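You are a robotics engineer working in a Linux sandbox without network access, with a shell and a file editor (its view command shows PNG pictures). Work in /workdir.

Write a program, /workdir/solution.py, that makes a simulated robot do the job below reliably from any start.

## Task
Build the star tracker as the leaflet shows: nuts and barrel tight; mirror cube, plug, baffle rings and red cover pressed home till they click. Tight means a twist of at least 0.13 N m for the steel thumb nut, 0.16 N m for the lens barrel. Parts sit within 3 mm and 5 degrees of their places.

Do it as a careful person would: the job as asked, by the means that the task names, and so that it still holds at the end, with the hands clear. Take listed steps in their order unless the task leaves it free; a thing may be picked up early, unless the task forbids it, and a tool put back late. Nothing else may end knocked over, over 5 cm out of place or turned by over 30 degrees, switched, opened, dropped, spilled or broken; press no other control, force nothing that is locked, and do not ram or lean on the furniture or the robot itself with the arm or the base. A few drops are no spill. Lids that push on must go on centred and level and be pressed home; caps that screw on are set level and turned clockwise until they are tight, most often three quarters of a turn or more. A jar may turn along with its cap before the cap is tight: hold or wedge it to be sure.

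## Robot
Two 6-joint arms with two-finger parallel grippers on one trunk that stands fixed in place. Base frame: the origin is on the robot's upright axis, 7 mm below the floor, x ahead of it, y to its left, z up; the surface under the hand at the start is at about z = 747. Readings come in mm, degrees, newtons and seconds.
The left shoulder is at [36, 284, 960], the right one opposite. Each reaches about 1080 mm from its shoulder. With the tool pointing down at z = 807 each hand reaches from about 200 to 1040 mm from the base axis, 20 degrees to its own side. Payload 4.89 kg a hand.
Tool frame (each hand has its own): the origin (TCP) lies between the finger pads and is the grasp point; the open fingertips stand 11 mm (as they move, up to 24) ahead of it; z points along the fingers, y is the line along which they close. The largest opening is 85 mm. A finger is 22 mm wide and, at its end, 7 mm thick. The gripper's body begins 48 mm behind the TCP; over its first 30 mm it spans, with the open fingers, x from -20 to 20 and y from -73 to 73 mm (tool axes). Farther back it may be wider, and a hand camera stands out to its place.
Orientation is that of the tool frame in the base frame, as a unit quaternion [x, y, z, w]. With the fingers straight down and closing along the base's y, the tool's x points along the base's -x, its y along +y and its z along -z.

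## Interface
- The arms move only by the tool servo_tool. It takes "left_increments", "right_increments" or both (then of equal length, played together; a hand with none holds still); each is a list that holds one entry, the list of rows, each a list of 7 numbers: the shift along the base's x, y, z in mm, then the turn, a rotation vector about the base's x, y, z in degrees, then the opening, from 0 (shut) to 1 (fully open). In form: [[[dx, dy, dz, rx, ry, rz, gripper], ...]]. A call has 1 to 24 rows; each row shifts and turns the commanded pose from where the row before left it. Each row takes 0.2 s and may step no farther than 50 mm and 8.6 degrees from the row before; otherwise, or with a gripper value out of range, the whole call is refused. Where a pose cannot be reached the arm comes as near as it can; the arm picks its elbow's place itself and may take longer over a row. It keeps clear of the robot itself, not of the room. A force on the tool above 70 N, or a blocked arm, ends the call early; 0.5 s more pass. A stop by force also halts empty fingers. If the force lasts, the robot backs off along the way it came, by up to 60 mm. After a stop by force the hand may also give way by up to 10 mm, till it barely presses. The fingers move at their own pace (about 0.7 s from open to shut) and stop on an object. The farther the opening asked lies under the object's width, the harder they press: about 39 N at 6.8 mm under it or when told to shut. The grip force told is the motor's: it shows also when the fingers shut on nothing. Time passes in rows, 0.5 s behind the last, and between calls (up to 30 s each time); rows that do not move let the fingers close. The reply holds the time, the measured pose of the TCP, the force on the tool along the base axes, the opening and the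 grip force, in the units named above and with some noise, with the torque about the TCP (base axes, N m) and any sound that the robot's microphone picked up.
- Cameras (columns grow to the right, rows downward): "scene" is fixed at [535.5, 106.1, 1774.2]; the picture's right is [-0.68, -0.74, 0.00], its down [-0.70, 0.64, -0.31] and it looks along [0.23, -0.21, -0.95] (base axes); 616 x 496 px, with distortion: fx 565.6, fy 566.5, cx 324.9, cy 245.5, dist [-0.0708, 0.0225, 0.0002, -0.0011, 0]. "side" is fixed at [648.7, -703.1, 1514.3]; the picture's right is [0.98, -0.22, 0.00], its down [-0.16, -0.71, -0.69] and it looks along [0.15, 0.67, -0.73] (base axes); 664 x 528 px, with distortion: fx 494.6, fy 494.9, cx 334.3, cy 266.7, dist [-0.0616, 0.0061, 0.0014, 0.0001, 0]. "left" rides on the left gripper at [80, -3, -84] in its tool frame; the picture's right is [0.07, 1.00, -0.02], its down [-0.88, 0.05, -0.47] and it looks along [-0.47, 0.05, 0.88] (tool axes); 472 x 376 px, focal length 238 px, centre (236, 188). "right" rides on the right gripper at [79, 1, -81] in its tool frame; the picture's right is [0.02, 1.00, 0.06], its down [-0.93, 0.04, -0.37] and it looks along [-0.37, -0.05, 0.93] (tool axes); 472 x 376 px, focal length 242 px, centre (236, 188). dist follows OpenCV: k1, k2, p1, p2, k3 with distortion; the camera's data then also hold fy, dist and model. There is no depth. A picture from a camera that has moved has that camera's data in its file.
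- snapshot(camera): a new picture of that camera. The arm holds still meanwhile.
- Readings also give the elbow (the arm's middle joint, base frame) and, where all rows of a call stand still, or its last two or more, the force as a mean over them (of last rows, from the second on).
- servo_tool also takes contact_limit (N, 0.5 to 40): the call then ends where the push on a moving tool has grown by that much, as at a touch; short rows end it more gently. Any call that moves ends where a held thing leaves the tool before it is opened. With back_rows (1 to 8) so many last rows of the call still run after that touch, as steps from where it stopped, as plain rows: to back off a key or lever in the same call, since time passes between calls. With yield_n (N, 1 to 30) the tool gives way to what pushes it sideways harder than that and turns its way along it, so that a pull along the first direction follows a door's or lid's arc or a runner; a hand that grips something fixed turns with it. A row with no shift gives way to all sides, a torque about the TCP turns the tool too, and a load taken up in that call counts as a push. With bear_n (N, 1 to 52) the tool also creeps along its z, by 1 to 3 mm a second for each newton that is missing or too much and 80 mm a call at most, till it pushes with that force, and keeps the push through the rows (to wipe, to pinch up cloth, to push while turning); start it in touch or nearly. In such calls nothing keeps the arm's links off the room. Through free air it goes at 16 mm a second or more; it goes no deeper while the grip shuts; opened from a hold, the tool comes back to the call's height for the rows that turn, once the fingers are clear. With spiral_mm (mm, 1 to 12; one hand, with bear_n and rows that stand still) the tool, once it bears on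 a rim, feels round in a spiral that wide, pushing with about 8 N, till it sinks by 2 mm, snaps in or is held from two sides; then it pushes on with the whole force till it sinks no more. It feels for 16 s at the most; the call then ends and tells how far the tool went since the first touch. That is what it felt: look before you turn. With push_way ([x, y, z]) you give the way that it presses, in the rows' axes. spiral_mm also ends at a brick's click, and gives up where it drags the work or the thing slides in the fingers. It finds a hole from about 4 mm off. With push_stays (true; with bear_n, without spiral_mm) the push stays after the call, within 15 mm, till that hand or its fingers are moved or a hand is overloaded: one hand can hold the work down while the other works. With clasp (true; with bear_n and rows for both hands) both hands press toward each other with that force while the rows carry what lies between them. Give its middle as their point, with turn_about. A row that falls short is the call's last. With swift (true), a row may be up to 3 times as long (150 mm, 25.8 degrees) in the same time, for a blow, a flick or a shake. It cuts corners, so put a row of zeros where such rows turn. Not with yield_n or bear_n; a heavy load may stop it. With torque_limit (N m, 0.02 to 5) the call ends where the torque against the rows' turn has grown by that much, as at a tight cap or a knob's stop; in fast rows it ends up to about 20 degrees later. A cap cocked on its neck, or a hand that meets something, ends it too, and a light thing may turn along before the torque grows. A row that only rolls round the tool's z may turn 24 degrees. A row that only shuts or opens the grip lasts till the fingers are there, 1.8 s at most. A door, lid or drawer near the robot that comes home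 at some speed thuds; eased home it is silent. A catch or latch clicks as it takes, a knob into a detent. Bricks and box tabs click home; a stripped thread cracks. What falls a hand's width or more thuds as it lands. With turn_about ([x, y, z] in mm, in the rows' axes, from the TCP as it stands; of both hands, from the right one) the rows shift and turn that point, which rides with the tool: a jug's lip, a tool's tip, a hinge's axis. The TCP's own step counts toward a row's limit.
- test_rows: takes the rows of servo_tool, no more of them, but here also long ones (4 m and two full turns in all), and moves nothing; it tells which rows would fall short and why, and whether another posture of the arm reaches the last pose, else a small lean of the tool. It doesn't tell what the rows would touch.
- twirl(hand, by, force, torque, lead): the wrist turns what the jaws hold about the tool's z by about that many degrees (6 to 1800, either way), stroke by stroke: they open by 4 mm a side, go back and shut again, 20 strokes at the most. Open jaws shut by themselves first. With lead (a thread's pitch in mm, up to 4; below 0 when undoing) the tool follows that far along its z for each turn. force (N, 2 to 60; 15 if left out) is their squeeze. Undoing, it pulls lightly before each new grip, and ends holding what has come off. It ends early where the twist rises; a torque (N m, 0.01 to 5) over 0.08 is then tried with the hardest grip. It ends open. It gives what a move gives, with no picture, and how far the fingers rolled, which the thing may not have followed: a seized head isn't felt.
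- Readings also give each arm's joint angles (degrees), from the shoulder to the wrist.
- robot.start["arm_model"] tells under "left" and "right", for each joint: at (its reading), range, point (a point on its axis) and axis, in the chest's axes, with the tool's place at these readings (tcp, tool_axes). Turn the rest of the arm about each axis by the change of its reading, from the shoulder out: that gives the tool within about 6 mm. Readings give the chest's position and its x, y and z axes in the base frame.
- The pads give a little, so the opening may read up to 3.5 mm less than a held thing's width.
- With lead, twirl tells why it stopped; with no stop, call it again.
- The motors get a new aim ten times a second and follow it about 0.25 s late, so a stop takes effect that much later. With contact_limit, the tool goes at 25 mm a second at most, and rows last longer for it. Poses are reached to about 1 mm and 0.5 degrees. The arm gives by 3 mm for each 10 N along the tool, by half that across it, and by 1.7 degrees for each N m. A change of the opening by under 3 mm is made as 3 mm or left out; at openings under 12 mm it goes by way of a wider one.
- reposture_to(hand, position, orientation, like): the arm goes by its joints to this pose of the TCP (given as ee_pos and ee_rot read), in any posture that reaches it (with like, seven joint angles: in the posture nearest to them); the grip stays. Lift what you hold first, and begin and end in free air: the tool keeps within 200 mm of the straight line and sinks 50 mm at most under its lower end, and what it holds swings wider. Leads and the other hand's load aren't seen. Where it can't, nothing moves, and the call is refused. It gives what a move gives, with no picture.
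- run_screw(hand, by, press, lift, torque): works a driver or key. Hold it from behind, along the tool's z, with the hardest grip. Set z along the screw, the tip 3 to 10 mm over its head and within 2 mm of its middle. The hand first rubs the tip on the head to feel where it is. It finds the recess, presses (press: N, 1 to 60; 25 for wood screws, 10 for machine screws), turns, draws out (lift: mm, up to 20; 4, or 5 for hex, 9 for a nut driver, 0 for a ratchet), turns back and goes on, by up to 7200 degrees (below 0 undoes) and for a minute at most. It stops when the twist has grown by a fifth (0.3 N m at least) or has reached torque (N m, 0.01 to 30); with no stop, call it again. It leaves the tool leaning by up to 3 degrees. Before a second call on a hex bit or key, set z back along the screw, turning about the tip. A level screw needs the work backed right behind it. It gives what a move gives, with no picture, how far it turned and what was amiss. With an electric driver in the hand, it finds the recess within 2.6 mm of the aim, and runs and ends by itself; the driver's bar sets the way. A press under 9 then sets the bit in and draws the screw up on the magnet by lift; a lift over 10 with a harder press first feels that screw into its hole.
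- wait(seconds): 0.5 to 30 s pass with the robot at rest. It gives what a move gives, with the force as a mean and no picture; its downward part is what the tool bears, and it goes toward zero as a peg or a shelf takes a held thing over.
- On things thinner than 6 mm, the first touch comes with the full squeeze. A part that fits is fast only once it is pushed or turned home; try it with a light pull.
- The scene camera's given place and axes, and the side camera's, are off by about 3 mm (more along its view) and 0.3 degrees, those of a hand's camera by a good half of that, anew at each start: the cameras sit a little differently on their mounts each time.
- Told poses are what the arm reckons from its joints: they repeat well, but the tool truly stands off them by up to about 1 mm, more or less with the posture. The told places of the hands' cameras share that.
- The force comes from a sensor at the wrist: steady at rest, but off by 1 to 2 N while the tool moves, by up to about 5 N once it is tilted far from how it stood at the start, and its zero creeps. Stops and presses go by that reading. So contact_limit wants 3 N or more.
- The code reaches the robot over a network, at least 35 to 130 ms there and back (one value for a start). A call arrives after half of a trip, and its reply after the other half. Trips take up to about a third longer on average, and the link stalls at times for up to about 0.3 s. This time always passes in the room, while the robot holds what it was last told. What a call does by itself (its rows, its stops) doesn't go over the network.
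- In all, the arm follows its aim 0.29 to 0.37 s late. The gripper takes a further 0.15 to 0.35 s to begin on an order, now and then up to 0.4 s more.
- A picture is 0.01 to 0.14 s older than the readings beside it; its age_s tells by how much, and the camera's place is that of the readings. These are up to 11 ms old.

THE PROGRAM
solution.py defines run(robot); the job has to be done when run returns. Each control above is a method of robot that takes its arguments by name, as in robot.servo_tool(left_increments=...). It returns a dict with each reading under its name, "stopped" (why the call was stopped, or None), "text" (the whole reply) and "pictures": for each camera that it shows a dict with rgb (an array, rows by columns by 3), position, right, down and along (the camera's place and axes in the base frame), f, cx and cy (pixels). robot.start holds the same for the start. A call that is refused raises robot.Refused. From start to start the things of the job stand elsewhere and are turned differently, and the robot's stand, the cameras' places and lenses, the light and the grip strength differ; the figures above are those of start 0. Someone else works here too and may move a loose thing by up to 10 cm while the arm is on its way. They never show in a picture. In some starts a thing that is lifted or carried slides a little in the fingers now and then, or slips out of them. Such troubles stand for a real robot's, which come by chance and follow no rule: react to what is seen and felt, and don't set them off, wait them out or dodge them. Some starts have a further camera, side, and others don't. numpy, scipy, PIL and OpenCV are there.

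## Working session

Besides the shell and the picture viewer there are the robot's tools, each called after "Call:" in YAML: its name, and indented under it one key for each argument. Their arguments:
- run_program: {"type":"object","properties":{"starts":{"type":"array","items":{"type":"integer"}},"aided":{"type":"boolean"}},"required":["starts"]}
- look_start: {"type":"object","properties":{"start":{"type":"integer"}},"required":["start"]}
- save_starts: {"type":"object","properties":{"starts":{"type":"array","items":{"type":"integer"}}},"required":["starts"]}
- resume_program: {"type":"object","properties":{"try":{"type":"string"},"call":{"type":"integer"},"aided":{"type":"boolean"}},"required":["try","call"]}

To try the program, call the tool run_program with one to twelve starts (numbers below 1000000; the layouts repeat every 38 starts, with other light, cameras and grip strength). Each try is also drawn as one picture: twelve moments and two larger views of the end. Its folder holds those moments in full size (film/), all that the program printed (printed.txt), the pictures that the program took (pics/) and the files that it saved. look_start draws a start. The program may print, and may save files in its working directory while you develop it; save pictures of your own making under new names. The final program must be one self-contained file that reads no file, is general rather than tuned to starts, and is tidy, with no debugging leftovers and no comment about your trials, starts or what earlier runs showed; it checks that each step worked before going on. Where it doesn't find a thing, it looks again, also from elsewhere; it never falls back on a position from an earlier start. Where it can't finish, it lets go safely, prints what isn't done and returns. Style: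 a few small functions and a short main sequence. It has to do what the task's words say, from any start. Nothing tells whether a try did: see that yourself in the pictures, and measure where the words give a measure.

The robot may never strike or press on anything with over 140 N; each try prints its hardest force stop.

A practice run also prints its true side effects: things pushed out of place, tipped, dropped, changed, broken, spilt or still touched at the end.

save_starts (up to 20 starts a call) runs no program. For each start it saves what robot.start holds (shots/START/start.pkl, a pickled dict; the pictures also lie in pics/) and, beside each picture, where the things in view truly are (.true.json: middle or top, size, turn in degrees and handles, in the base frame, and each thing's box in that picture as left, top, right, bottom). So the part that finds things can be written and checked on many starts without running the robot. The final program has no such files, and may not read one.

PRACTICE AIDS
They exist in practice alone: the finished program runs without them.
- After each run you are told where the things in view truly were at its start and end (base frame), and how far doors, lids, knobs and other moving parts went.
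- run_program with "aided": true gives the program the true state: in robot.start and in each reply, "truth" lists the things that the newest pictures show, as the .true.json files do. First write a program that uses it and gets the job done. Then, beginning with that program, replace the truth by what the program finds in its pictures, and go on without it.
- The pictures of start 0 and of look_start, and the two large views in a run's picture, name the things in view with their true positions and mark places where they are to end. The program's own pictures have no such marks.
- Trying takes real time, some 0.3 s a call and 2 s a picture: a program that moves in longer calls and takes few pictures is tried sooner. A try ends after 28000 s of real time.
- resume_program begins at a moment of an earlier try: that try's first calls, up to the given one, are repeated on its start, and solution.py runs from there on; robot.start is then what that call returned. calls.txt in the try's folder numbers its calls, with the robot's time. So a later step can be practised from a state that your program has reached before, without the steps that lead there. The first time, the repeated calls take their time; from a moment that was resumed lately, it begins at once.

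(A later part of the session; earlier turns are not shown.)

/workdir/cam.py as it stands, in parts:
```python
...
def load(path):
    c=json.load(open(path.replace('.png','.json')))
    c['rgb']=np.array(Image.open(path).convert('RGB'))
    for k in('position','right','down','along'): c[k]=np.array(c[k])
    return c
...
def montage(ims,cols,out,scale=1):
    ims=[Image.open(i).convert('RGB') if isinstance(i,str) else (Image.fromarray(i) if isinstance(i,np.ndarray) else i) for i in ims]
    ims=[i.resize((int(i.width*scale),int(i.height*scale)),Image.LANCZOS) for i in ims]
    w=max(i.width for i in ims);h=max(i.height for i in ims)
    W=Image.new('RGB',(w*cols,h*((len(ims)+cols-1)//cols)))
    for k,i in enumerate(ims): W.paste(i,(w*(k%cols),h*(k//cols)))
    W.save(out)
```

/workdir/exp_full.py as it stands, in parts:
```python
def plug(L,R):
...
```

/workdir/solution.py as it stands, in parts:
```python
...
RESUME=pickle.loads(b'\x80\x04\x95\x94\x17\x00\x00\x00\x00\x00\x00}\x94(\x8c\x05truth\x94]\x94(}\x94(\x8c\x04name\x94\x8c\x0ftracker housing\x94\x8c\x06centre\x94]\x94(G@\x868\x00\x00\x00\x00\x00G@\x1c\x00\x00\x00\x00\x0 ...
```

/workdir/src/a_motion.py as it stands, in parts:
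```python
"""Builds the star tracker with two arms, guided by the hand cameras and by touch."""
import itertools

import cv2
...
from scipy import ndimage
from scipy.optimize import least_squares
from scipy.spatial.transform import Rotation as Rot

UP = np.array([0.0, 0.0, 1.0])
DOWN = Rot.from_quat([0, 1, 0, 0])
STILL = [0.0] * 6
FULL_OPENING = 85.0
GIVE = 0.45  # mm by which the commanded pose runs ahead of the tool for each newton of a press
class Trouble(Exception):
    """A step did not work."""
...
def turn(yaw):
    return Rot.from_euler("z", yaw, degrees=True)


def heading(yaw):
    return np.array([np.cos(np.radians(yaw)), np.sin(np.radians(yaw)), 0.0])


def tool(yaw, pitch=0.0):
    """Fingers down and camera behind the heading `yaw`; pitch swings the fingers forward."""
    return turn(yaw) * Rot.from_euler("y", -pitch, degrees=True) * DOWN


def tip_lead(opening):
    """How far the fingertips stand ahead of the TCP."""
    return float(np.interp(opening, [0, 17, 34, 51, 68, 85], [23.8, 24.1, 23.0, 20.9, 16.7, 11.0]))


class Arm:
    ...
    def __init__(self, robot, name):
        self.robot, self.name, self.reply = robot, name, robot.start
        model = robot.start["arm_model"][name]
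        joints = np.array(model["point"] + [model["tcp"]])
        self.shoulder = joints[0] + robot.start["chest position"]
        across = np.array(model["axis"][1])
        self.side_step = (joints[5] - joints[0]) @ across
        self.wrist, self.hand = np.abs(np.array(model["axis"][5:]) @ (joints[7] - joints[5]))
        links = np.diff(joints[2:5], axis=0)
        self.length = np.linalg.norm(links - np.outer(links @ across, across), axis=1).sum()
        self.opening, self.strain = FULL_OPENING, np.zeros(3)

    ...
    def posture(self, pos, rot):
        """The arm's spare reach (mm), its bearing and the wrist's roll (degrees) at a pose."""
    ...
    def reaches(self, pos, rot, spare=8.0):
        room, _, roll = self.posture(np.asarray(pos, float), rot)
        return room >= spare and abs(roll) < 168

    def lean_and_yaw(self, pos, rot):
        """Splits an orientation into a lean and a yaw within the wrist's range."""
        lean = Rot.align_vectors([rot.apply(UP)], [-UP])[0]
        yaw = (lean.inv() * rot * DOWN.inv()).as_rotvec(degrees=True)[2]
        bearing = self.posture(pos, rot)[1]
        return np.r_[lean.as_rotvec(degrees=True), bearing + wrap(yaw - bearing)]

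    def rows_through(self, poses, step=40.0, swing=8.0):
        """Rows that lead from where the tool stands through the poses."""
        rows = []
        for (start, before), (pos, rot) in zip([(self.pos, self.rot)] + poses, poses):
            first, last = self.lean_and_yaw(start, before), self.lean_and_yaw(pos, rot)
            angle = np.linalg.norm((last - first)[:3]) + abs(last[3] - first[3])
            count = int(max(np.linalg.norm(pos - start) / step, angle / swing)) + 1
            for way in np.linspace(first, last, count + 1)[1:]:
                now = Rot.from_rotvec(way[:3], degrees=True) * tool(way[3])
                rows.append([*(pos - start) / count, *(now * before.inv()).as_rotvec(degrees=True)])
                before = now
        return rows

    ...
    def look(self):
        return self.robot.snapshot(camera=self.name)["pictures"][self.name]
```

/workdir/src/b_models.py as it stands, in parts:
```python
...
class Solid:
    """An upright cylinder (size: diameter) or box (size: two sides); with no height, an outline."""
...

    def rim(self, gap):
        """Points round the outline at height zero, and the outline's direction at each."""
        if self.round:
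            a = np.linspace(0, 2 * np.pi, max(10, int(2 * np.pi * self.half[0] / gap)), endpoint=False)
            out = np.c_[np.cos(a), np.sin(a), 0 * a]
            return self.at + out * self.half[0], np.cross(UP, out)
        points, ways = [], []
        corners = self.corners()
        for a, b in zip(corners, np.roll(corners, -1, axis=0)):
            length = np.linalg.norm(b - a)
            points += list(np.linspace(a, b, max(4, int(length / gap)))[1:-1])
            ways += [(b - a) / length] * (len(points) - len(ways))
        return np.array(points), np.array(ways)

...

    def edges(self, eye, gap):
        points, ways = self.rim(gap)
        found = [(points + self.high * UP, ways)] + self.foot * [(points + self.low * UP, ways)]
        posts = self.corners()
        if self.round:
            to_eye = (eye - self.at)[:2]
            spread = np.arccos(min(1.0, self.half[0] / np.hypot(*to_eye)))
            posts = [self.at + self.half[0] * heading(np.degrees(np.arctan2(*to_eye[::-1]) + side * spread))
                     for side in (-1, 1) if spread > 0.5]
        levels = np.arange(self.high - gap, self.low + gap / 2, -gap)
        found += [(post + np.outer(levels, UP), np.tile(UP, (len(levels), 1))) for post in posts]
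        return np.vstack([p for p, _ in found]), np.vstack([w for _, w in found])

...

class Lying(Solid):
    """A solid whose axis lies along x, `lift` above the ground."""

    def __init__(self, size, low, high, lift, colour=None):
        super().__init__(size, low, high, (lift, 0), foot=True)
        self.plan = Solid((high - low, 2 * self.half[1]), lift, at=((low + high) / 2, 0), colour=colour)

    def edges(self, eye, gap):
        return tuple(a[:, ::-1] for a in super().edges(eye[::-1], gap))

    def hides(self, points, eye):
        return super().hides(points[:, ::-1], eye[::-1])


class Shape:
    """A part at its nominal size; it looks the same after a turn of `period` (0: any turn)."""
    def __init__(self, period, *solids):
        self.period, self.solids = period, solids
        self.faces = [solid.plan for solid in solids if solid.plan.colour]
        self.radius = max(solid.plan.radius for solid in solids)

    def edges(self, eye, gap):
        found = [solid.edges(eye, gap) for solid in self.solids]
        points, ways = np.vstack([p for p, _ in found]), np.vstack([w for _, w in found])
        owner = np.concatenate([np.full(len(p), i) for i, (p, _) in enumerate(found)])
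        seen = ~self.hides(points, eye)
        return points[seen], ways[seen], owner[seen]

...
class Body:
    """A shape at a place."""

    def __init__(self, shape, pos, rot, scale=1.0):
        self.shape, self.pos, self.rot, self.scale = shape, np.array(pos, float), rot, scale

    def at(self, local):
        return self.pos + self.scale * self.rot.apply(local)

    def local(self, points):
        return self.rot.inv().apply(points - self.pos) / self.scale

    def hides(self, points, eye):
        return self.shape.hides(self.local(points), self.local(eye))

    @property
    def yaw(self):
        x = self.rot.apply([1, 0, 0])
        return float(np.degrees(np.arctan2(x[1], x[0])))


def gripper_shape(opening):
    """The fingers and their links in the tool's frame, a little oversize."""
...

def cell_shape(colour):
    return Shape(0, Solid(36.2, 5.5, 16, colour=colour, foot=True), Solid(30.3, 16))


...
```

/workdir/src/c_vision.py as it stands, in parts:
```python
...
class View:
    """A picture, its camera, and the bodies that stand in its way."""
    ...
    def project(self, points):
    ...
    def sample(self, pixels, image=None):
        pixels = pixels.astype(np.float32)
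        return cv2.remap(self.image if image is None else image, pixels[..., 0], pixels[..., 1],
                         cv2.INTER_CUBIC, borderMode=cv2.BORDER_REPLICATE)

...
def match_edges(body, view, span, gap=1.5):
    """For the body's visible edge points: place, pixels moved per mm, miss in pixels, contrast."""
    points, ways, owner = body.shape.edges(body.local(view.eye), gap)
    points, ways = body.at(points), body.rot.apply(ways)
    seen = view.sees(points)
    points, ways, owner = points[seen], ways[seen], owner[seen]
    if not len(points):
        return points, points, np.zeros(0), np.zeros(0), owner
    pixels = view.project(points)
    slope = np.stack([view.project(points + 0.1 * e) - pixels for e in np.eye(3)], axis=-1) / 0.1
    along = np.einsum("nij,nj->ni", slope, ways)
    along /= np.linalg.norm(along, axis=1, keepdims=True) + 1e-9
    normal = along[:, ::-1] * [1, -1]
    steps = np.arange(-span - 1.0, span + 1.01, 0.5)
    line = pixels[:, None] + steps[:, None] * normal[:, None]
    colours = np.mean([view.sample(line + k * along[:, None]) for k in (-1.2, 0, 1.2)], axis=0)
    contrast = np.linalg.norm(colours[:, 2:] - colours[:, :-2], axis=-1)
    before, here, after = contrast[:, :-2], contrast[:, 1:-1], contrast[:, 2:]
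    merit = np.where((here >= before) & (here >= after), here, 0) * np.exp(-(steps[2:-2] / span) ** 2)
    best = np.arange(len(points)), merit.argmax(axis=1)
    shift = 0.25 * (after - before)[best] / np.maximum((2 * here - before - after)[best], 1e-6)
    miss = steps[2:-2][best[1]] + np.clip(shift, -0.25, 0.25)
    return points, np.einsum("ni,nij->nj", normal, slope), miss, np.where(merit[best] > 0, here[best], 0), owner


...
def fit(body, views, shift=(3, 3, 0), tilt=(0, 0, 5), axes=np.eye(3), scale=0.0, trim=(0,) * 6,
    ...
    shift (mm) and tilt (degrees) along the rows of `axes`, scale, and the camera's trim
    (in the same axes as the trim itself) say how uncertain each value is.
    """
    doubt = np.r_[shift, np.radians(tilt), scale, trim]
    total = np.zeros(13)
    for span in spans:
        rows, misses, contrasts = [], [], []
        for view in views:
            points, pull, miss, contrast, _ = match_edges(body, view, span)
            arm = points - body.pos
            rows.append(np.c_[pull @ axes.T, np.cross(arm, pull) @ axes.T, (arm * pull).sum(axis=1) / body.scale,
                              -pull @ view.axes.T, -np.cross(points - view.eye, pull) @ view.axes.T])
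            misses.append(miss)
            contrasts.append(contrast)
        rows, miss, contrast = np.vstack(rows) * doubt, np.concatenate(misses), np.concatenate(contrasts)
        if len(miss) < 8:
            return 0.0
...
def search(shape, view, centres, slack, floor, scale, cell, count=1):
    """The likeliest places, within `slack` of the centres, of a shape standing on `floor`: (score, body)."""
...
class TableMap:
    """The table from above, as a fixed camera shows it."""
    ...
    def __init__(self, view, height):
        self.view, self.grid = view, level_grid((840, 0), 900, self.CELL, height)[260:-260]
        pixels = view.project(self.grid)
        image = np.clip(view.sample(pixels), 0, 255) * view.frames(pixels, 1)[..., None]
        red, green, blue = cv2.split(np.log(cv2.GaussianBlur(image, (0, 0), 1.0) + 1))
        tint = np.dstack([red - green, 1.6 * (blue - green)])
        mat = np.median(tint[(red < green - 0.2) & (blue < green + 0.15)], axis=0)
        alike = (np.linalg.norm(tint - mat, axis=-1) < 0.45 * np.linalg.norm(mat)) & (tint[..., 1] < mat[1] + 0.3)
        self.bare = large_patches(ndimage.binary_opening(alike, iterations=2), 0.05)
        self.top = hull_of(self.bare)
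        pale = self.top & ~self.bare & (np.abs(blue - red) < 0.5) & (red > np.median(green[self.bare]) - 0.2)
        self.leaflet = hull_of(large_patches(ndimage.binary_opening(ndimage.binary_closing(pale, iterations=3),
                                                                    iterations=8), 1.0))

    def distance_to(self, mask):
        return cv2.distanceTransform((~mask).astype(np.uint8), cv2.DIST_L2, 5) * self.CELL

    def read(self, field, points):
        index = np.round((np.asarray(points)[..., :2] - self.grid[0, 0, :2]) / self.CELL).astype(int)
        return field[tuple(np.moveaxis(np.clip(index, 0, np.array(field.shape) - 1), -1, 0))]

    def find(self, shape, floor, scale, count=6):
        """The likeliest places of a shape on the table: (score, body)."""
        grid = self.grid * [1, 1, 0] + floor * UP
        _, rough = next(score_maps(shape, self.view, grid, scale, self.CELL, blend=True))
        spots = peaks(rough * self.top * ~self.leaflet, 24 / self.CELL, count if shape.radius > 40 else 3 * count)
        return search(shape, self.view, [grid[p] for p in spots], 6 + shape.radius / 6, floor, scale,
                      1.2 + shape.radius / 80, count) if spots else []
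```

```bash
cd /workdir; cat runs/010*/out.txt | cut -c1-150 | head -c 6000
```

```text
195 free [701.9 -14.7 832.9] F [0.7 0.5 0.3] T [-0.05, 0.08, 0.01] w 27.3 0.0  {'clock': 683.8}
196 grip [701.3 -14.9 833. ] F [-2.2  0.   1. ] T [0.1, 0.3, 0.01] w 17.1 40.6  {'clock': 685.2}
197 turn 111.1 [701.4 -14.9 833. ] F [0.2 0.  0.2] T [0.03, 0.18, 0.14] w 17.1 40.8  {'clock': 686.3}
198 turn 108.1 [701.4 -14.9 833. ] F [-0.1  0.5  1. ] T [-0.02, 0.06, 0.22] w 17.1 40.6  {'clock': 687.3}
199 turn 105.1 [701.3 -14.9 833. ] F [-0.2  0.6  0.8] T [0.04, 0.13, 0.19] w 17.1 41.5  {'clock': 688.4}
200 turn 102.3 [701.3 -14.9 833. ] F [ 0.2 -0.2 -0.3] T [0.02, -0.1, 0.24] w 17.1 41.0  {'clock': 689.6}
201 turn 99.4 [701.3 -14.9 833. ] F [0.3 0.8 0.1] T [-0.12, 0.08, 0.19] w 17.1 41.1  {'clock': 690.7}
202 turn 96.4 [701.3 -15.  833. ] F [0.3 0.4 0.2] T [-0.1, -0.08, 0.18] w 16.7 40.8  {'clock': 691.7}
203 turn 86.3 [701.3 -14.9 833. ] F [-0.2  0.5  0.7] T [-0.04, -0.02, 0.3] w 16.7 40.8  {'clock': 692.8}
204 turn 76.4 [701.4 -14.9 833. ] F [ 0.4  0.3 -0.1] T [-0.09, -0.09, 0.23] w 17.1 41.1  {'clock': 693.8}
205 turn 65.9 [701.4 -14.9 832.9] F [1.  0.2 0. ] T [-0.05, 0.04, 0.17] w 17.1 40.3  {'clock': 694.9}
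206 turn 56.4 [701.4 -14.9 832.9] F [0.9 0.3 0.2] T [-0.11, 0.04, 0.22] w 16.7 41.4  {'clock': 696.0}
207 turn 46.4 [701.4 -14.9 832.9] F [-0.2  0.7  1. ] T [-0.06, 0.06, 0.22] w 17.1 40.6  {'clock': 697.0}
208 turn 36.3 [701.5 -14.9 832.9] F [0.3 0.  0.4] T [0.02, 0.05, 0.25] w 16.7 40.6  {'clock': 698.1}
209 turn 26.2 [701.5 -14.9 832.9] F [0.8 0.3 0.1] T [0.04, 0.02, 0.19] w 17.1 40.8  {'clock': 699.1}
210 turn 16.1 [701.5 -15.  832.9] F [0.6 0.  0.2] T [0.04, 0.05, 0.14] w 16.7 41.0  {'clock': 700.2}
215 free [772.9 -12.1 832.1] F [0.9 0.4 0.1] T [-0.01, 0.11, 0.02] w 26.7 0.0  {'clock': 707.8}
216 grip [773.1 -12.2 832.1] F [ 2.7 -0.4 -0.1] T [-0.03, 0.05, 0.04] w 17.1 40.6  {'clock': 709.3}
217 undo [772.5 -12.2 832.5] F [-0.9 -2.6  0. ] T [-0.06, -0.02, 0.0] w 17.1 41.0  {'clock': 711.5}
221 undo [773.1 -12.3 832.7] F [-0.3 -2.2  2.5] T [0.1, -0.01, -0.01] w 17.1 41.2  {'clock': 719.5}
222 turn 136.4 [773.1 -12.3 832.6] F [-0.1  0.6  2.6] T [-0.03, 0.09, 0.04] w 17.1 41.2  {'clock': 720.5}
223 turn 96.3 [773.1 -12.2 832.5] F [-0.6  0.6  2.6] T [-0.05, -0.03, 0.04] w 17.1 41.2  {'clock': 721.6}
224 turn 56.2 [773.2 -12.1 832.4] F [-0.1  0.8  2.8] T [-0.08, 0.02, 0.03] w 17.1 40.5  {'clock': 722.7}
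225 turn 50.0 [773.2 -12.1 832.4] F [0.6 0.2 0.2] T [-0.03, 0.04, 0.04] w 17.1 40.9  {'clock': 723.7}
226 turn 43.7 [773.2 -12.1 832.4] F [0.2 0.5 0.3] T [-0.04, -0.01, 0.02] w 17.1 40.6  {'clock': 724.8}
227 turn 37.9 [773.2 -12.1 832.4] F [0.1 0.5 0.3] T [-0.04, 0.0, 0.03] w 17.1 40.6  {'clock': 725.8}
228 turn 31.7 [773.3 -12.1 832.4] F [ 0.2  1.  -0.2] T [-0.11, 0.02, 0.02] w 17.1 40.6  {'clock': 726.9}
229 turn 25.7 [773.3 -12.1 832.4] F [0.2 0.7 0. ] T [-0.06, 0.01, 0.04] w 17.1 41.2  {'clock': 727.9}
230 turn 19.9 [773.3 -12.1 832.4] F [0.2 0.6 0.1] T [-0.06, 0.01, 0.02] w 17.1 40.7  {'clock': 729.0}
231 turn 13.9 [773.3 -12.2 832.3] F [ 0.4  0.6 -0.6] T [-0.04, 0.04, 0.04] w 17.1 41.4  {'clock': 730.0}
232 turn 7.7 [773.3 -12.2 832.3] F [-0.5  1.5  0.9] T [-0.18, 0.03, 0.05] w 17.1 40.6  {'clock': 731.1}
233 turn 2.0 [773.3 -12.2 832.3] F [0.5 0.7 0. ] T [-0.17, 0.06, 0.07] w 17.1 41.0  {'clock': 732.1}
234 turn -4.1 [773.3 -12.2 832.3] F [0.9 0.8 0.3] T [-0.01, 0.17, 0.12] w 17.1 41.0  {'clock': 733.2}
235 turn -9.9 [773.3 -12.2 832.3] F [0.1 1.2 0.2] T [-0.13, 0.0, 0.17] w 17.1 40.8  {'clock': 734.3}
236 turn -16.1 [773.3 -12.2 832.3] F [ 0.1  0.6 -0.5] T [-0.11, 0.01, 0.17] w 16.7 40.8  {'clock': 735.3}
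237 turn -21.9 [773.3 -12.2 832.3] F [ 0.2  0.9 -0.3] T [-0.08, -0.09, 0.15] w 16.7 41.1  {'clock': 736.4}
CHECKPOINT tq 240
```

```bash
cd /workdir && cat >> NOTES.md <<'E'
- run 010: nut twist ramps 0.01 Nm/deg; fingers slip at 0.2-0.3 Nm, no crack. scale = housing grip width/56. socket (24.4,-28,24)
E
python3 - <<'E'
s=open('src/b_models.py').read()
s=s.replace('''    def rim(self, gap):''','''    def moved(self, x, y, z):
        size = 2 * self.half[0] if self.round else 2 * self.half
        return Solid(size, self.low + z, self.high + z, self.at[:2] + [x, y],
                     self.colour if self.colour == "gold" else None, self.foot)

    def rim(self, gap):''')
s=s.replace('''class Lying(Solid):''','''class Bulk(Solid):
    """A solid that takes up room but shows no edges."""

    def edges(self, eye, gap):
        return np.zeros((0, 3)), np.zeros((0, 3))


class Rim(Solid):
    """A thin wall round an open inside."""

    def gap_to(self, points):
        return np.abs(super().gap_to(points) + 2) - 2


class Lying(Solid):''')
s=s.replace('''    def edges(self, eye, gap):
        return tuple(a[:, ::-1]''','''    def moved(self, x, y, z):
        """The room that it takes up there, turned to lie along y."""
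        lift, radius = self.at[0] + z, self.half[0]
        return Bulk(2 * self.plan.half[::-1], lift - radius, lift + radius, (x, y + self.plan.at[0]))

    def edges(self, eye, gap):
        return tuple(a[:, ::-1]''')
s=s.replace('''        self.radius = max(solid.plan.radius for solid in solids)
''','''        self.radius = max(solid.plan.radius for solid in solids)
        self.tops = np.array([s.high if s.plan is s else s.plan.high + s.half[0] for s in solids])
''')
s=s.replace('''        owner = np.concatenate([np.full(len(p), i) for i, (p, _) in enumerate(found)])
''','').replace("return points[seen], ways[seen], owner[seen]","return points[seen], ways[seen]")
s=s.replace('''    @property
    def yaw(self):''','''    def gaps(self, points):
        """For each solid and point: how far the point lies beside it, and how far above it."""
        local = self.local(points)
        beside = np.array([solid.plan.gap_to(local) for solid in self.shape.solids])
        return self.scale * beside, self.scale * (local[:, 2] - self.shape.tops[:, None])

    def carried(self, pos, rot):
        """This body, given in a frame, as seen from where that frame has the pose."""
        return Body(self.shape, pos + rot.apply(self.pos), rot * self.rot, self.scale)

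    def relative_to(self, pos, rot):
        return self.carried(-rot.inv().apply(pos), rot.inv())

    @property
    def yaw(self):''')
a=s.index('def cell_shape')
s=s[:a]+'''def gripper_points(opening, closed_to=None):
    """Points on the underside of the fingers, links, body and camera, in the tool's frame."""
    half, tip = opening / 2, tip_lead(closed_to or opening)
    rings = [(11, (closed_to or opening) / 2 + 1, tip), (11, half + 7, tip), (11, half + 12, tip - 14),
             (20, half + 28, tip - 36), (20, 64 + half / 5, -36), (38, 20, -58)]
    points = [(x * i, y * j, z) for x, y, z in rings for i in (-1, -0.5, 0, 0.5, 1) for j in (-1, 1)]
    return np.array(points + [(x, y, -66) for x in (60, 85, 110) for y in (-25, 0, 25)], float)


def cell_shape(colour):
    return Shape(0, Solid(36.1, 6.3, 16.1, colour=colour, foot=True), Solid(30.3, 16))


def ring_shape(diameter):
    return Shape(0, Solid(diameter + 0.3, 7.8, 22.1, colour="steel", foot=True), Solid(diameter - 6, 22, colour="any"))


def tray_shape(sides):
    return Shape(180, Rim(sides, TRAY_RIM))


# ---------------------------------------------------------------- the parts, in the leaflet's order

# The fingers close across `width`, their tips `tip` above the part's underside; the grip repeats every `period`.
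Grip = namedtuple("Grip", "width tip period yaw x", defaults=(0, 0, 0))
# `seat` and `yaw` are in the housing's frame. A part enters its seat `entry` away from it,
# and stands `proud` of it until it is clicked in or screwed down to `twist`.
Part = namedtuple("Part", "name shape grips seat entry proud clicks twist yaw", defaults=(None, 0, 0, False, 0, 0))

TRAY_FLOOR, TRAY_RIM = 4.3, 12.5
HOUSING = Part("housing", Shape(
    360, Solid((169.2, 99.3), 0, 7.9, colour="any"), Solid((95.5, 55.8), 8, 40.2, colour="gold"),
    Solid((32, 23.4), 8, 30, (-63.8, 0), "gold"), Solid((45.4, 37.4), 40), Solid((8, 8), 30, 37.7, (-68, 0))),
    [Grip(56, 18, 180)])
BOARD = Part("detector board", Shape(
    180, Solid((44.3, 36.3), 0, 1.6, colour="green"), Solid((18.3, 18.3), 2, 14, colour="steel", foot=True),
    Solid((11.5, 11.5), 14.1, colour="any")),
    [Grip(18, 6.5, 90)], (0, 0, 35.2), 5)
MOUNT = Part("lens mount", Shape(
    180, Solid((96.2, 52.3), 0, 11.9, colour="gold"), Solid(35.8, 12, 20, colour="any"), Solid(29.2, 20),
    Solid(5.2, 11.9, at=(38, 0)), Solid(5.2, 11.9, at=(-38, 0))),
    [Grip(52, 2.5, 180), Grip(35.5, 13.5)], (0, 0, 40.2), 26)
NUT_SHAPE = Shape(0, Solid(17.4, 8, 19, colour="steel"), Solid(5, 19, colour="any"))
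NUTS = [Part(name + " thumb nut", NUT_SHAPE, [Grip(18, 11)], (x, 0, 52.2), 14, 6, twist=0.13)
        for name, x in (("far", -38), ("near", 38))]
PLUG = Part("plug", Shape(
    360, Lying(16.4, -13, 8, 8, "gold"), Lying((16, 16), 3.5, 8, 8), Lying(14, 8, 16.5, 8, "any"),
    Lying(4.2, 16.5, 23, 8, "any")),
    [Grip(16, 2.5, 360, 0, -2), Grip(16, 2.5, 360, 180, -2), Grip(37, 2.5, 180, 90, 5)],
    (24.4, -44.5, 16), 8, clicks=True, yaw=90)
CUBE = Part("mirror cube", Shape(90, Solid((18.4, 18.4), 0.5, 18.1, colour="mirror", foot=True)),
            [Grip(18, 9.5, 90)], (-68, 0, 30), 8, 1.5, clicks=True)
CELLS = [Part(colour + " lens cell", cell_shape(colour), [Grip(36, 7.5)], (0, 0, 54.6 + 11 * i), 6)
         for i, colour in enumerate(("purple", "green", "blue", "red"))]
BARREL = Part("lens barrel", Shape(0, Solid(44.7, 0, 62.1, colour="black", foot=True), Solid(37.5, 62, colour="any")),
              [Grip(45, 42)], (0, 0, 52.6), 51, 4, twist=0.16)
RINGS = [Part(size + " baffle ring", ring_shape(45 + 4 * i), [Grip(45 + 4 * i, 9.5)], (0, 0, 108.6 + 16 * i), 6, 1.5, True)
         for i, size in enumerate(("smallest", "small", "large", "largest"))]
COVER = Part("red cover", Shape(0, Solid(57, 6.3, 15, colour="red", foot=True)),
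             [Grip(57, 7.5)], (0, 0, 172.8), 6, 1.5, clicks=True)
STUDS = [Bulk(5, 40, 66, (x, 0)) for x in (-38, 38)]

STEPS = [BOARD, MOUNT, *NUTS, PLUG, CUBE, *CELLS, BARREL, *RINGS, COVER]
# Parts that may be taken for each other; those easiest to recognise come first.
FAMILIES = [[HOUSING], [MOUNT], [COVER], RINGS, [BOARD], CELLS, [BARREL], [PLUG], NUTS, [CUBE]]
'''
s=s.replace('''Solid((8, 8), 30, 37.7, (-68, 0))),''','''Solid((8, 8), 30, 37.7, (-68, 0)),
    Bulk(5, 40, 66, (-38, 0)), Bulk(5, 40, 66, (38, 0))),''').replace("STUDS = [Bulk(5, 40, 66, (x, 0)) for x in (-38, 38)]\n","")
open('src/b_models.py','w').write(s)

s=open('src/c_vision.py').read()
s=s.replace("points, ways, owner = body.shape.edges","points, ways = body.shape.edges").replace("points, ways, owner = points[seen], ways[seen], owner[seen]","points, ways = points[seen], ways[seen]")
s=s.replace("np.zeros(0), np.zeros(0), owner","np.zeros(0), np.zeros(0)").replace("here[best], 0), owner","here[best], 0)").replace("miss, contrast, _ = match_edges","miss, contrast = match_edges")
s=s.replace('''    def find(self, shape''','''    def trays(self, housing):
        beside = housing.gaps(self.grid.reshape(-1, 3))[0].min(axis=0).reshape(self.bare.shape)
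        covered = self.top & ~self.bare & ~self.leaflet & (beside > 10)
        labels, count = ndimage.label(ndimage.binary_opening(ndimage.binary_fill_holes(covered), iterations=10))
        boxes = [cv2.minAreaRect(self.grid[labels == i + 1][:, :2].astype(np.float32)) for i in range(count)]
        return [Body(tray_shape(np.array(sides) - 1), [*middle, housing.pos[2]], turn(yaw))
                for middle, sides, yaw in boxes if min(sides) > 140]

    def find(self, shape''')
s=s.replace('''iterations=8), 1.0))
''','''iterations=8), 1.0))
        self.to_edge, self.to_leaflet = self.distance_to(~self.top), self.distance_to(self.leaflet)
''')
s=s.replace("rough * self.top * ~self.leaflet","rough * (self.distance_to(self.top) < 15) * ~self.leaflet")
open('src/c_vision.py','w').write(s)

s=open('src/a_motion.py').read()
s=s.replace("import itertools\n","from collections import namedtuple\nfrom itertools import product\n").replace("from scipy.optimize import least_squares\n","")
a=s.index('    def rows_through(self')
s=s[:a]+'''    def poses_between(self, start, end, step, swing=8.0):
        """Evenly spaced poses that follow `start` and lead to `end`."""
        first, last = (np.r_[pos, self.lean_and_yaw(pos, rot)] for pos, rot in (start, end))
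        change = last - first
        count = int(max(np.linalg.norm(change[:3]) / step, (np.linalg.norm(change[3:6]) + abs(change[6])) / swing))
        return [(way[:3], Rot.from_rotvec(way[3:6], degrees=True) * tool(way[6]))
                for way in np.linspace(first, last, count + 2)[1:]]

    def rows_through(self, goals, step):
        poses = [(self.pos, self.rot)]
        for goal in goals:
            poses += self.poses_between(poses[-1], goal, step, 8.3)
        return [[*(pos - start), *(rot * before.inv()).as_rotvec(degrees=True)]
                for (start, before), (pos, rot) in zip(poses, poses[1:])]

    def play(self, rows, **options):
        """Plays rows at the present opening; gives the reason if they were stopped."""
        if np.any(rows) and self.strain.any():
            rows, self.strain = [[*-self.strain, 0, 0, 0]] + rows, np.zeros(3)
        rows = [[float(v) for v in row] + [min(1.0, self.opening / FULL_OPENING)] for row in rows]
        for i in range(0, len(rows), 24):
            try:
                self.reply = self.robot.servo_tool(**{self.name + "_increments": [rows[i:i + 24]]}, **options)
            except self.robot.Refused as refusal:
                raise Trouble(f"a move was refused: {refusal}") from None
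            self.heard += str(self.reply.get("heard", ""))
            if self.reply["stopped"] or "out of reach" in self.reply["text"]:
                break
        return self.reply["stopped"]

    def follow(self, goals, step=40.0):
        stopped = self.play(self.rows_through(goals, step))
        if stopped or np.linalg.norm(self.pos - goals[-1][0]) > 15:
            raise Trouble(f"the {self.name} arm fell short: {stopped or 'out of reach'}")

    def move(self, pos, rot=None, step=40.0):
        self.follow([(pos, self.rot if rot is None else rot)], step)

    def touch(self, shift, limit=4.0, step=3.0):
        """Goes gently until the tool meets something; tells whether it did."""
        return bool(self.play(self.rows_through([(self.pos + shift, self.rot)], step), contact_limit=limit))

    def press(self, force, way=-UP, **options):
        relaxed = self.play([STILL] * 5, bear_n=force, push_way=[float(v) for v in way], **options)
        self.strain = (0 if relaxed else GIVE * force) * way

    def roll(self, angle, rate, **options):
        """Turns the upright tool anticlockwise, at most `rate` degrees a row."""
        count = int(abs(angle) / rate) + 1
        return self.play([[0, 0, 0, 0, 0, angle / count]] * count, **options)

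    def jaws(self, opening):
        self.opening = float(opening)
        self.play([STILL])
'''
s=s.replace("self.opening, self.strain = FULL_OPENING, np.zeros(3)",'self.opening, self.strain, self.heard = FULL_OPENING, np.zeros(3), ""')
open('src/a_motion.py','w').write(s)
E
cat > src/d_bench.py <<'E'


# ---------------------------------------------------------------- the hands and the bench

class Hand(Arm):
    """An arm with its camera and what it holds."""

    def __init__(self, robot, name):
        super().__init__(robot, name)
        self.rest = np.array([450, np.sign(self.shoulder[1]) * 550, 1000.0])
        self.trim = np.zeros(6)
        self.part = self.load = self.squeezed = None

    held = property(lambda self: self.load.carried(self.pos, self.rot))
    resting = property(lambda self: np.linalg.norm(self.pos - self.rest) < 30)

    def view(self):
        picture = self.robot.snapshot(camera=self.name)["pictures"][self.name]
        return View(picture, self.trim, [Body(gripper_shape(self.width), self.pos, self.rot)])

    def points(self):
        """The undersides of the gripper and its load, in the tool's frame."""
        if self.part is None:
            return np.vstack([gripper_points(self.width), gripper_points(self.opening)])
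        outline = np.vstack([solid.plan.rim(10)[0] for solid in self.load.shape.solids])
        return np.vstack([gripper_points(self.width), self.load.at(outline)])

    def pose_for(self, pos, rot):
        """The tool's pose that gives the load this pose."""
        rot = rot * self.load.rot.inv()
        return pos - rot.apply(self.load.pos), rot

    def has_load(self):
        return self.part is not None and abs(self.width - self.squeezed) < 3


def level_distance(a, b):
    return np.linalg.norm((a - b)[..., :2], axis=-1)


def overlap(a, b):
    """Whether two bodies claim the same room."""
    return max(-one.gaps(other.at(other.shape.solids[0].plan.rim(4)[0] * share))[0].min()
               for one, other in ((a, b), (b, a)) for share in (0.3, 1)) > 5


class Bench:
    """What is known of the table and of the things on it."""

    def __init__(self, robot):
        self.robot, self.hands = robot, [Hand(robot, "left"), Hand(robot, "right")]
        self.table, self.scale, self.scene_trim = ROUGH_TABLE, ROUGH_SCALE, np.zeros(6)
        self.map, self.trays, self.bodies = None, [], {}
        self.decoys, self.snags = [], []

    housing = property(lambda self: self.bodies[HOUSING.name])

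    def floor(self, pos):
        inside = any(Solid.gap_to(tray.shape.solids[0], tray.local(pos)) < 0 for tray in self.trays)
        return self.table + TRAY_FLOOR * inside

    def obstacles(self, near, but=None):
        return self.trays + [body for name, body in self.bodies.items()
                             if name != but and level_distance(body.pos, near) < body.shape.radius + 170]

    def clearance(self, points, but=None):
        """The least distance from the points to anything on the table."""
        lean = 0.5 * np.maximum(0, points[:, 2] - self.table)
        gaps = [np.maximum(beside, 3 * above).min()
                for beside, above in (body.gaps(points) for body in self.obstacles(points[0], but))]
        return min(gaps + [(self.map.read(self.map.to_leaflet, points) + lean).min() - 5])

    def headroom(self, points):
        """How far the points may sink before they are level with something near them."""
        heights = [above[beside < 16] for beside, above in (body.gaps(points) for body in self.obstacles(points[0]))]
        return np.concatenate(heights + [points[:, 2] - self.table - TRAY_FLOOR]).min()

    def travel(self, hand, pos, rot):
        """Moves a hand to a pose, just above whatever stands on the way."""
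        way = [(hand.pos, hand.rot)] + hand.poses_between((hand.pos, hand.rot), (pos, rot), 30)
        points, margin = hand.points(), 25 if hand.part is None else 12
        need = ndimage.maximum_filter1d([p[2] + margin - self.headroom(p + r.apply(points)) for p, r in way], 3)
        slope = 20.0 * np.arange(len(way))
        level = np.max([np.minimum(np.maximum.accumulate(need), np.maximum.accumulate(need[::-1])[::-1]),
                        hand.pos[2] - slope, pos[2] - slope[::-1]], axis=0)
        way = [(np.r_[p[:2], z], r) for (p, r), z in zip(way, level)]
        hand.follow(way[:1] + way + way[-1:] + [(pos, rot)])

    def park(self, but=None):
        for hand in self.hands:
            if hand is not but and not hand.resting:
                self.travel(hand, hand.rest, tool(0))

    def photograph(self, camera="scene"):
        self.park()
        picture = self.robot.snapshot(camera=camera)["pictures"][camera]
        return TableMap(View(picture, self.scene_trim if camera == "scene" else None), self.table + 8)

    def allot(self, offers, least):
        """Gives each part its best place, of (score, part, body), that nothing else takes up."""
        for score, part, body in sorted(offers, key=lambda offer: -offer[0]):
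            decoy = any(name == part.name and level_distance(pos, body.pos) < 10 for name, pos in self.decoys)
            if score > least and part.name not in self.bodies and not decoy \
                    and not any(overlap(body, other) for other in self.bodies.values()):
                self.bodies[part.name] = body

    def survey(self, table_map, parts):
        """Finds the parts on a map of the table."""
        for family in FAMILIES:
            wanted = [part for part in family if part in parts and part.name not in self.bodies]
            self.allot([(score, part, body) for part in wanted for score, body in
                        table_map.find(part.shape, self.table + TRAY_FLOOR * (part is not HOUSING), self.scale, 12)], 0.2)
            for part in wanted:
                if part.name in self.bodies:
                    self.bodies[part.name].pos[2] = self.floor(self.bodies[part.name].pos)

    def spot(self, shape, view, near, slack):
        """Looks for a shape in a close view: (score, body)."""
        offers = [(np.sqrt(score * fit(body, [view])), body)
                  for score, body in search(shape, view, [near], slack, near[2], self.scale, 0.6 + shape.radius / 100, 2)]
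        return max(offers, key=lambda offer: offer[0], default=(0.0, None))

    def inspect(self, view, part):
        """Measures a part and what lies round it from close by."""
        near = self.bodies[part.name].pos
        for tray in self.trays:
            if level_distance(tray.pos, near) < 250:
                fit(tray, [view], (4, 4, 0), (0, 0, 1), spans=(10, 7, 4, 3))
        for name, body in list(self.bodies.items()):
            if name not in (part.name, HOUSING.name) and level_distance(body.pos, near) < body.shape.radius + 55:
                score, found = self.spot(body.shape, view, body.pos, 10)
                if score > SURE:
                    self.bodies[name] = found
        family = [other for family in FAMILIES if part in family for other in family
                  if other is part or other.name in self.bodies and other.shape is not part.shape]
        (score, found), best = max(((self.spot(other.shape, view, near, 15), other) for other in family),
                                   key=lambda offer: offer[0][0])
        if score < SURE:
            del self.bodies[part.name]
            self.decoys.append((part.name, near))
            raise Trouble(f"the {part.name} is not where it seemed to be")
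        other = self.bodies[best.name]
        self.bodies[part.name] = Body(part.shape, other.pos, other.rot, self.scale)
        self.bodies[best.name] = found
        if best is not part:
            raise Trouble(f"the {best.name} was taken for the {part.name}")

    def find(self, part):
        """Looks for a part whose place is not known: from above, then with the hands' cameras."""
        if part.name not in self.bodies:
            self.survey(self.photograph(), [part])
        if part.name not in self.bodies:
            self.decoys.clear()
            raise Trouble(f"the {part.name} cannot be seen")
E
cat > src/e_handling.py <<'E'


# ---------------------------------------------------------------- picking up and setting down

Grasp = namedtuple("Grasp", "cost hand pos rot width opening ready")
HOVER = 42.0


def grip_pose(body, grip, yaw, pitch):
    """The tool's pose for a grip; a pitched finger takes the part with its lower corner."""
    rot, width = tool(yaw, pitch), grip.width * body.scale
    contact = body.at([grip.x, 0, grip.tip]) + 5 * abs(np.sin(np.radians(pitch))) * UP
    return contact - rot.apply([6 * np.sign(pitch), 0, tip_lead(width)]), rot


def plan_grasp(bench, part):
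    """The best way to take a part; `ready` tells whether it can be fitted from that grasp."""
    body, grasps = bench.bodies[part.name], []
    for pitch, hand, grip in product((0, -12, 12, -22, 22, -32, 32, -42), bench.hands, part.grips):
        ready = pitch == 0 and grip is part.grips[0] and (part is not PLUG or hand.name == "left")
        base = 12 * (not ready) + abs(pitch) / 5 + max(0, pitch) / 10 + 2 * (grip is not part.grips[0]) + 2 * hand.resting
        if any(grasp.cost < base for grasp in grasps):
            continue
        for yaw in bool(grip.period) * body.yaw + grip.yaw + np.arange(0, 360, grip.period or 15):
            (pos, rot), width = grip_pose(body, grip, yaw, pitch), grip.width * body.scale
            if not (hand.reaches(pos, rot) and hand.reaches(pos + HOVER * UP, rot, 4)):
                continue
            spare, _, roll = hand.posture(pos, rot)
            effort = abs(roll) / 150 + (rot * hand.rot.inv()).magnitude() / 3 + max(0, 25 - spare) / 10
            snags = sum(level_distance(p, pos) < 12 and abs(r.apply([0, 1, 0]) @ rot.apply([0, 1, 0])) > 0.9
                        for p, r in bench.snags)
            for slack in (12, 6):
                room = bench.clearance(pos + rot.apply(gripper_points(width + slack, width)), part.name)
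                cost = base + effort + 8 * snags + (12 - slack) / 3 + max(0, 5 - room) + 5 * max(0, 0.5 - room)
                grasps.append(Grasp(cost, hand, pos, rot, width, width + slack, ready))
    if not grasps:
        bench.decoys.append((part.name, bench.bodies.pop(part.name).pos))
        raise Trouble(f"the {part.name} is out of reach")
    return min(grasps, key=lambda grasp: grasp.cost)


def approach(bench, part):
    """Brings a hand over a part and measures it from there."""
    bench.find(part)
    grasp = plan_grasp(bench, part)
    for _ in range(3):
        hand = grasp.hand
        bench.park(but=hand)
        hand.opening = min(FULL_OPENING, grasp.width + 45)
        bench.travel(hand, grasp.pos + HOVER * UP, grasp.rot)
        bench.inspect(hand.view(), part)
        grasp = plan_grasp(bench, part)
        if grasp.hand is hand and (grasp.rot * hand.rot.inv()).magnitude() < 0.6:
            return grasp
    raise Trouble(f"no steady view of the {part.name}")


def seize(bench, part, grasp):
    hand, body = grasp.hand, bench.bodies[part.name]
    over = body.pos[2] + part.shape.tops.max() * body.scale + 6 + tip_lead(0) - grasp.pos[2]
    hand.opening = grasp.opening
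    hand.move(grasp.pos + min(HOVER, over + 12) * UP, grasp.rot, 15)
    hand.move(grasp.pos + min(HOVER, over) * UP, grasp.rot, 15)
    hand.touch(grasp.pos - hand.pos, 5, 4)
    if hand.pos[2] > grasp.pos[2] + 2:
        bench.snags.append((grasp.pos, grasp.rot))
        raise Trouble(f"the fingers met something beside the {part.name}")
    hand.jaws(0)
    if abs(hand.width - grasp.width) > 3:
        raise Trouble(f"the fingers missed the {part.name}")
    if not part.shape.period:
        body.rot = turn(hand.lean_and_yaw(hand.pos, hand.rot)[3])
    hand.part, hand.squeezed = part, hand.width
    hand.load = bench.bodies.pop(part.name).relative_to(hand.pos, hand.rot)
    if grasp.ready:
        hand.load.pos[1], hand.load.rot = 0, DOWN.inv() * turn(90 * round((180 - hand.load.yaw) / 90))
    return hand


def lift(hand):
    hand.move(hand.pos + 20 * UP, step=8)
    if not hand.has_load():
        raise Trouble(f"the {hand.part.name} slipped out")


def set_down(bench, hand, spot, rot):
    pos, tool_rot = hand.pose_for(spot, rot)
    bench.travel(hand, pos + 14 * UP, tool_rot)
    hand.touch(-20 * UP)
    if not hand.has_load():
        raise Trouble(f"the {hand.part.name} slipped out")
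    bench.bodies[hand.part.name], hand.part = Body(hand.load.shape, spot, rot, bench.scale), None
    hand.jaws(hand.width + 12)
    hand.move(hand.pos + 30 * UP, step=15)


def free_spots(bench):
    """Places on the table or on a tray's floor, each with its distance from the nearest thing."""
    spots = bench.map.grid[::6, ::6].reshape(-1, 3)
    spots = spots[(bench.map.read(bench.map.to_edge, spots) > 50) & (bench.map.read(bench.map.to_leaflet, spots) > 90)]
    gaps = [body.gaps(spots)[0].min(axis=0) for body in bench.trays + list(bench.bodies.values())]
    return spots, np.min(gaps + [bench.map.read(bench.map.to_edge, spots)], axis=0)


def put_aside(bench, hand):
    """Sets the load down where an upright hand can take it again."""
    spots, room = free_spots(bench)
    taker = bench.hands[0] if hand.part is PLUG else hand
    need = max(hand.load.shape.radius + 8, hand.part.grips[0].width / 2 + 24)
    order = np.argsort(level_distance(spots, hand.pos) + 20 * np.maximum(0, need + 6 - room))
    for spot, swing in product(spots[order], (0, 45, -45, 90, -90, 135, -135, 180)):
        spot, yaw = np.r_[spot[:2], bench.floor(spot)], swing - hand.part.yaw
        again = grip_pose(Body(None, spot, turn(yaw), bench.scale), hand.part.grips[0], yaw, 0)
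        pos, rot = hand.pose_for(spot, turn(yaw))
        if taker.reaches(again[0] + HOVER * UP, again[1], 30) and hand.reaches(pos + HOVER * UP, rot, 20) \
                and bench.clearance(pos + rot.apply(gripper_points(hand.width + 14))) > 4:
            return set_down(bench, hand, spot, turn(yaw))
    raise Trouble(f"no room to set the {hand.part.name} down")


def fetch(bench, part):
    """Takes a part in the grasp that it is fitted from; gives the hand."""
    for _ in range(3):
        grasp = approach(bench, part)
        hand = seize(bench, part, grasp)
        lift(hand)
        if grasp.ready:
            return hand
        put_aside(bench, hand)
    raise Trouble(f"no upright grasp on the {part.name}")


# ---------------------------------------------------------------- setting up

def backing_pose(housing, gap):
    """Where the right hand's fingertips back the wall opposite the plug."""
    rot = tool(housing.yaw - 90, 25)
    return housing.at([PLUG.seat[0], 28 + gap, 25]) - rot.apply([-11, 0, tip_lead(40)]), rot


def work_place(bench):
    """A pose for the housing that both hands reach, with its socket towards the left one."""
    spots, room = free_spots(bench)
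    spots = np.array([np.r_[spot[:2], bench.table] for spot in spots[room > 50]
                      if all(level_distance(spot, hand.shoulder) < 1000 for hand in bench.hands)
                      and bench.floor(spot) == bench.table]).reshape(-1, 3)
    spare = np.array([min(hand.posture(spot + 240 * UP, DOWN)[0] for hand in bench.hands) for spot in spots])
    places, outline = [], HOUSING.shape.solids[0].rim(10)[0] * 1.03
    for (spot, reach), yaw in product(zip(spots[spare > 10], spare[spare > 10]), range(150, 211, 15)):
        body = Body(HOUSING.shape, spot, turn(yaw), bench.scale)
        edge = bench.map.read(bench.map.to_edge, body.at(outline)).min()
        gap = min(edge, bench.clearance(body.at(outline)))
        if gap > 4:
            plugging = body.at([PLUG.seat[0], -70, 42]), tool(yaw + 90)
            hands = min(bench.clearance(pos + rot.apply(gripper_points(40))) for pos, rot in (backing_pose(body, 8), plugging))
            places.append((min(gap, 20) + 0.15 * min(edge, 70) + 0.4 * min(reach, 70) + 2 * min(hands, 8)
                           - 0.1 * abs(yaw - 180), body))
    if not places:
        raise Trouble("no place for the housing that both hands reach")
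    return max(places, key=lambda place: place[0])[1]


def measure_housing(bench):
    """Finds the housing from above, then its exact place and height with a hand's camera."""
    bench.bodies.clear()
    bench.map = bench.photograph()
    bench.survey(bench.map, [HOUSING])
    bench.find(HOUSING)
    bench.trays = bench.map.trays(bench.housing)
    grasp, views = plan_grasp(bench, HOUSING), []
    hand = grasp.hand
    hand.opening = FULL_OPENING
    bearing = hand.posture(grasp.pos, grasp.rot)[1]
    for swing in (-60, 60):
        pos, rot = bench.housing.pos + 110 * UP, tool(bearing + swing)
        while not hand.reaches(pos, rot, 15):
            pos = pos - 10 * heading(bearing)
        bench.travel(hand, pos, rot)
        views.append(hand.view())
    _, body = bench.spot(HOUSING.shape, views[1], bench.housing.pos, 30)
    if body is None or min(fit(body, views, (8, 8, 8), scale=0.03, spans=(12, 10, 8, 6, 4, 3, 2, 1.5)),
                           fit(body, views[:1], (0, 0, 0), (0, 0, 0), spans=(2,)) + 0.2) < 0.45:
        raise Trouble("the housing is not where it seemed to be")
    bench.table, bench.scale = body.pos[2], body.scale
    from_above = search(HOUSING.shape, bench.map.view, [body.pos], 30, bench.table, bench.scale, 1.5)
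    if not from_above or level_distance(from_above[0][1].pos, bench.housing.pos) > 15:
        raise Trouble("the housing has been moved")
    bench.scene_trim[:3] += bench.map.view.told_axes @ (body.pos - from_above[0][1].pos)
    bench.bodies[HOUSING.name] = body


def feel_height(bench, hand):
    """Touches the housing's top to learn the table's height."""
    top = bench.housing.at([0, 0, 40]) + tip_lead(40) * UP
    hand.opening = 39 * bench.scale
    bench.travel(hand, top + 10 * UP, tool(bench.housing.yaw + 180))
    if not hand.touch(-20 * UP, step=2):
        raise Trouble("the housing is not under the fingers")
    rise = hand.pos[2] - top[2]
    bench.table += rise
    for body in bench.trays + list(bench.bodies.values()):
        body.pos[2] += rise


def calibrate(bench, hand):
    """Looks at the housing from all round to learn how the hand's camera sits."""
    bench.park(but=hand)
    hand.opening, views = FULL_OPENING, []
    bearing = hand.posture(bench.housing.pos, DOWN)[1]
    for swing, height in ((120, 105), (40, 150), (-40, 105), (-120, 130)):
        bench.travel(hand, bench.housing.pos + height * UP, tool(bearing + swing))
        views.append(hand.view())
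    fit(bench.housing, views, (5, 5, 0), spans=(10, 7, 5))
    if fit(bench.housing, views, trim=(1.7, 1.7, 2.5, 0.003, 0.003, 0.003)) < 0.65:
        hand.trim[:] = 0
        raise Trouble("the views of the housing disagree")


def set_up(bench):
    """Finds all parts, stands the housing where both hands can work, and calibrates."""
    measure_housing(bench)
    grasp = plan_grasp(bench, HOUSING)
    bench.park(but=grasp.hand)
    bench.travel(grasp.hand, grasp.pos + HOVER * UP, grasp.rot)
    hand = seize(bench, HOUSING, grasp._replace(opening=74))
    bench.scale = hand.load.scale = hand.width / HOUSING.grips[0].width
    bench.map = TableMap(bench.map.view, bench.table + 8)
    bench.bodies[HOUSING.name] = hand.held
    bench.trays = bench.map.trays(bench.housing)
    bench.survey(bench.map, STEPS)
    del bench.bodies[HOUSING.name]
    place = work_place(bench)
    lift(hand)
    set_down(bench, hand, place.pos, place.rot)
    feel_height(bench, hand)
    for hand in sorted(bench.hands, key=lambda hand: hand.name == "left"):
        calibrate(bench, hand)
E
cat > src/f_fitting.py <<'E'


# ---------------------------------------------------------------- fitting

def seat_pose(bench, hand):
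    """The tool's pose with its load in the seat, turned as little as the part allows."""
    part, housing = hand.part, bench.housing
    poses = [hand.pose_for(housing.at(part.seat), housing.rot * turn(part.yaw + yaw))
             for yaw in range(0, 360, part.shape.period or 180)]
    return min(poses, key=lambda pose: (pose[1] * tool(housing.yaw + 170).inv()).magnitude())


def check_load(hand, view):
    """Makes sure that the load sits in the fingers as it did when it was taken."""
    if not hand.has_load():
        raise Trouble(f"the {hand.part.name} slipped out")
    seen = hand.held
    support = fit(seen, [view], (2, 0.5, 0.7), (0.5, 2, 0.5), hand.rot.as_matrix().T, spans=(7, 5, 4, 3, 2, 1.5))
    if support < 0.35 or np.linalg.norm(seen.pos - hand.held.pos) > 2.5:
        raise Trouble(f"the {hand.part.name} slid in the fingers")


def check_housing(bench, view):
    seen = bench.housing.carried(0, turn(0))
    if fit(seen, [view], (4, 4, 0), spans=(8, 6, 4, 3, 2, 1.5)) < 0.45:
        score, seen = bench.spot(seen.shape, view, bench.housing.pos, 110)
        if score > SURE:
            bench.bodies[HOUSING.name] = seen
        return False
    bench.bodies[HOUSING.name] = seen
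    return True


def line_up(bench, hand, way):
    """Holds the load just short of its seat, which it enters along `way`; gives the tool's place at the seat."""
    entry = hand.part.entry * bench.scale
    for _ in range(3):
        pos, rot = seat_pose(bench, hand)
        bench.travel(hand, pos - (entry + 12) * way + 12 * UP, rot)
        view = hand.view()
        check_load(hand, view)
        view.screens.append(hand.held)
        if check_housing(bench, view):
            pos, rot = seat_pose(bench, hand)
            for gap in (12, 7, 3):
                hand.move(pos - (entry + gap) * way, rot, 8)
            return pos
    raise Trouble("the housing is not where it was")


def let_go(hand, rise):
    hand.part = None
    hand.jaws(hand.width + 8)
    hand.move(hand.pos + rise * UP, step=10)


def lower_into_seat(bench, hand):
    part = hand.part
    depth = line_up(bench, hand, -UP)[2] + part.proud * bench.scale
    hand.touch((depth - 4 - hand.pos[2]) * UP)
    hand.press(8)
    if hand.pos[2] > depth + 2.5:
        hand.press(20 if part.clicks else 10, spiral_mm=3)
    if hand.pos[2] > depth + 2.5 and not clicked(hand) or not hand.has_load():
        raise Trouble(f"the {part.name} did not go in")


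def clicked(hand):
    return "snap" in hand.heard or "click" in hand.heard


def screw_down(bench, hand, part):
    """Turns the held part clockwise, stroke by stroke, until it is tight."""
    gap = hand.width + 8

    def stroke(angle, rate, twist):
        hand.jaws(gap)
        hand.roll(min(angle, 158 - hand.posture(hand.pos, hand.rot)[2]), 22)
        hand.jaws(0)
        return "torque" in (hand.roll(-angle, rate, torque_limit=twist) or "")

    axis = hand.held.pos
    hand.roll(-90, 15, torque_limit=0.1)
    hand.part = None
    hand.jaws(gap)
    hand.move(np.r_[axis[:2], hand.pos[2] - 0.8 * part.proud * bench.scale], tool(hand.lean_and_yaw(hand.pos, hand.rot)[3]))
    if not any(stroke(315, 20, 0.1) for _ in range(14)):
        raise Trouble(f"the {part.name} does not tighten")
    stroke(50, 3, part.twist + 0.12)
    if not any(stroke(30, 3, part.twist + 0.02) for _ in range(3)):
        raise Trouble(f"the {part.name} is not tight")


def stand_out(bench, hand, part):
    """Rests the fingertips on a part in its seat; gives how much too high it stands."""
    top = bench.housing.at(part.seat)[2] + PROBE[part.name] * bench.scale + tip_lead(hand.squeezed - 10)
    let_go(hand, max(top + 8 - hand.pos[2], PROBE[part.name] - part.grips[0].tip + 6))
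    hand.jaws(max(12, hand.squeezed - 10))
    hand.touch((top - 5 - hand.pos[2]) * UP, step=2)
    for force in (35, 52):
        if part.clicks and not clicked(hand) and -3 < hand.pos[2] - top < 7:
            hand.press(force)
    excess = hand.pos[2] - top
    hand.move(hand.pos + 15 * UP, step=15)
    return excess


def fit_from_above(bench, hand, part):
    lower_into_seat(bench, hand)
    if part.clicks and not clicked(hand):
        hand.press(26)
    if part.twist:
        screw_down(bench, hand, part)
    excess = stand_out(bench, hand, part)
    if abs(excess) > 2.5:
        raise Trouble(f"the {part.name} does not sit in its place")


def plug_in(bench, hand, part):
    backer, way = bench.hands[1], heading(bench.housing.yaw + part.yaw)
    line_up(bench, hand, way)
    backer.opening = 40
    bench.travel(backer, *backing_pose(bench.housing, 6))
    backer.touch(-9 * way, 3, 1)
    hand.touch(12 * way, 3, 1)
    for force in (8, 16, 25, 35, 45, 52):
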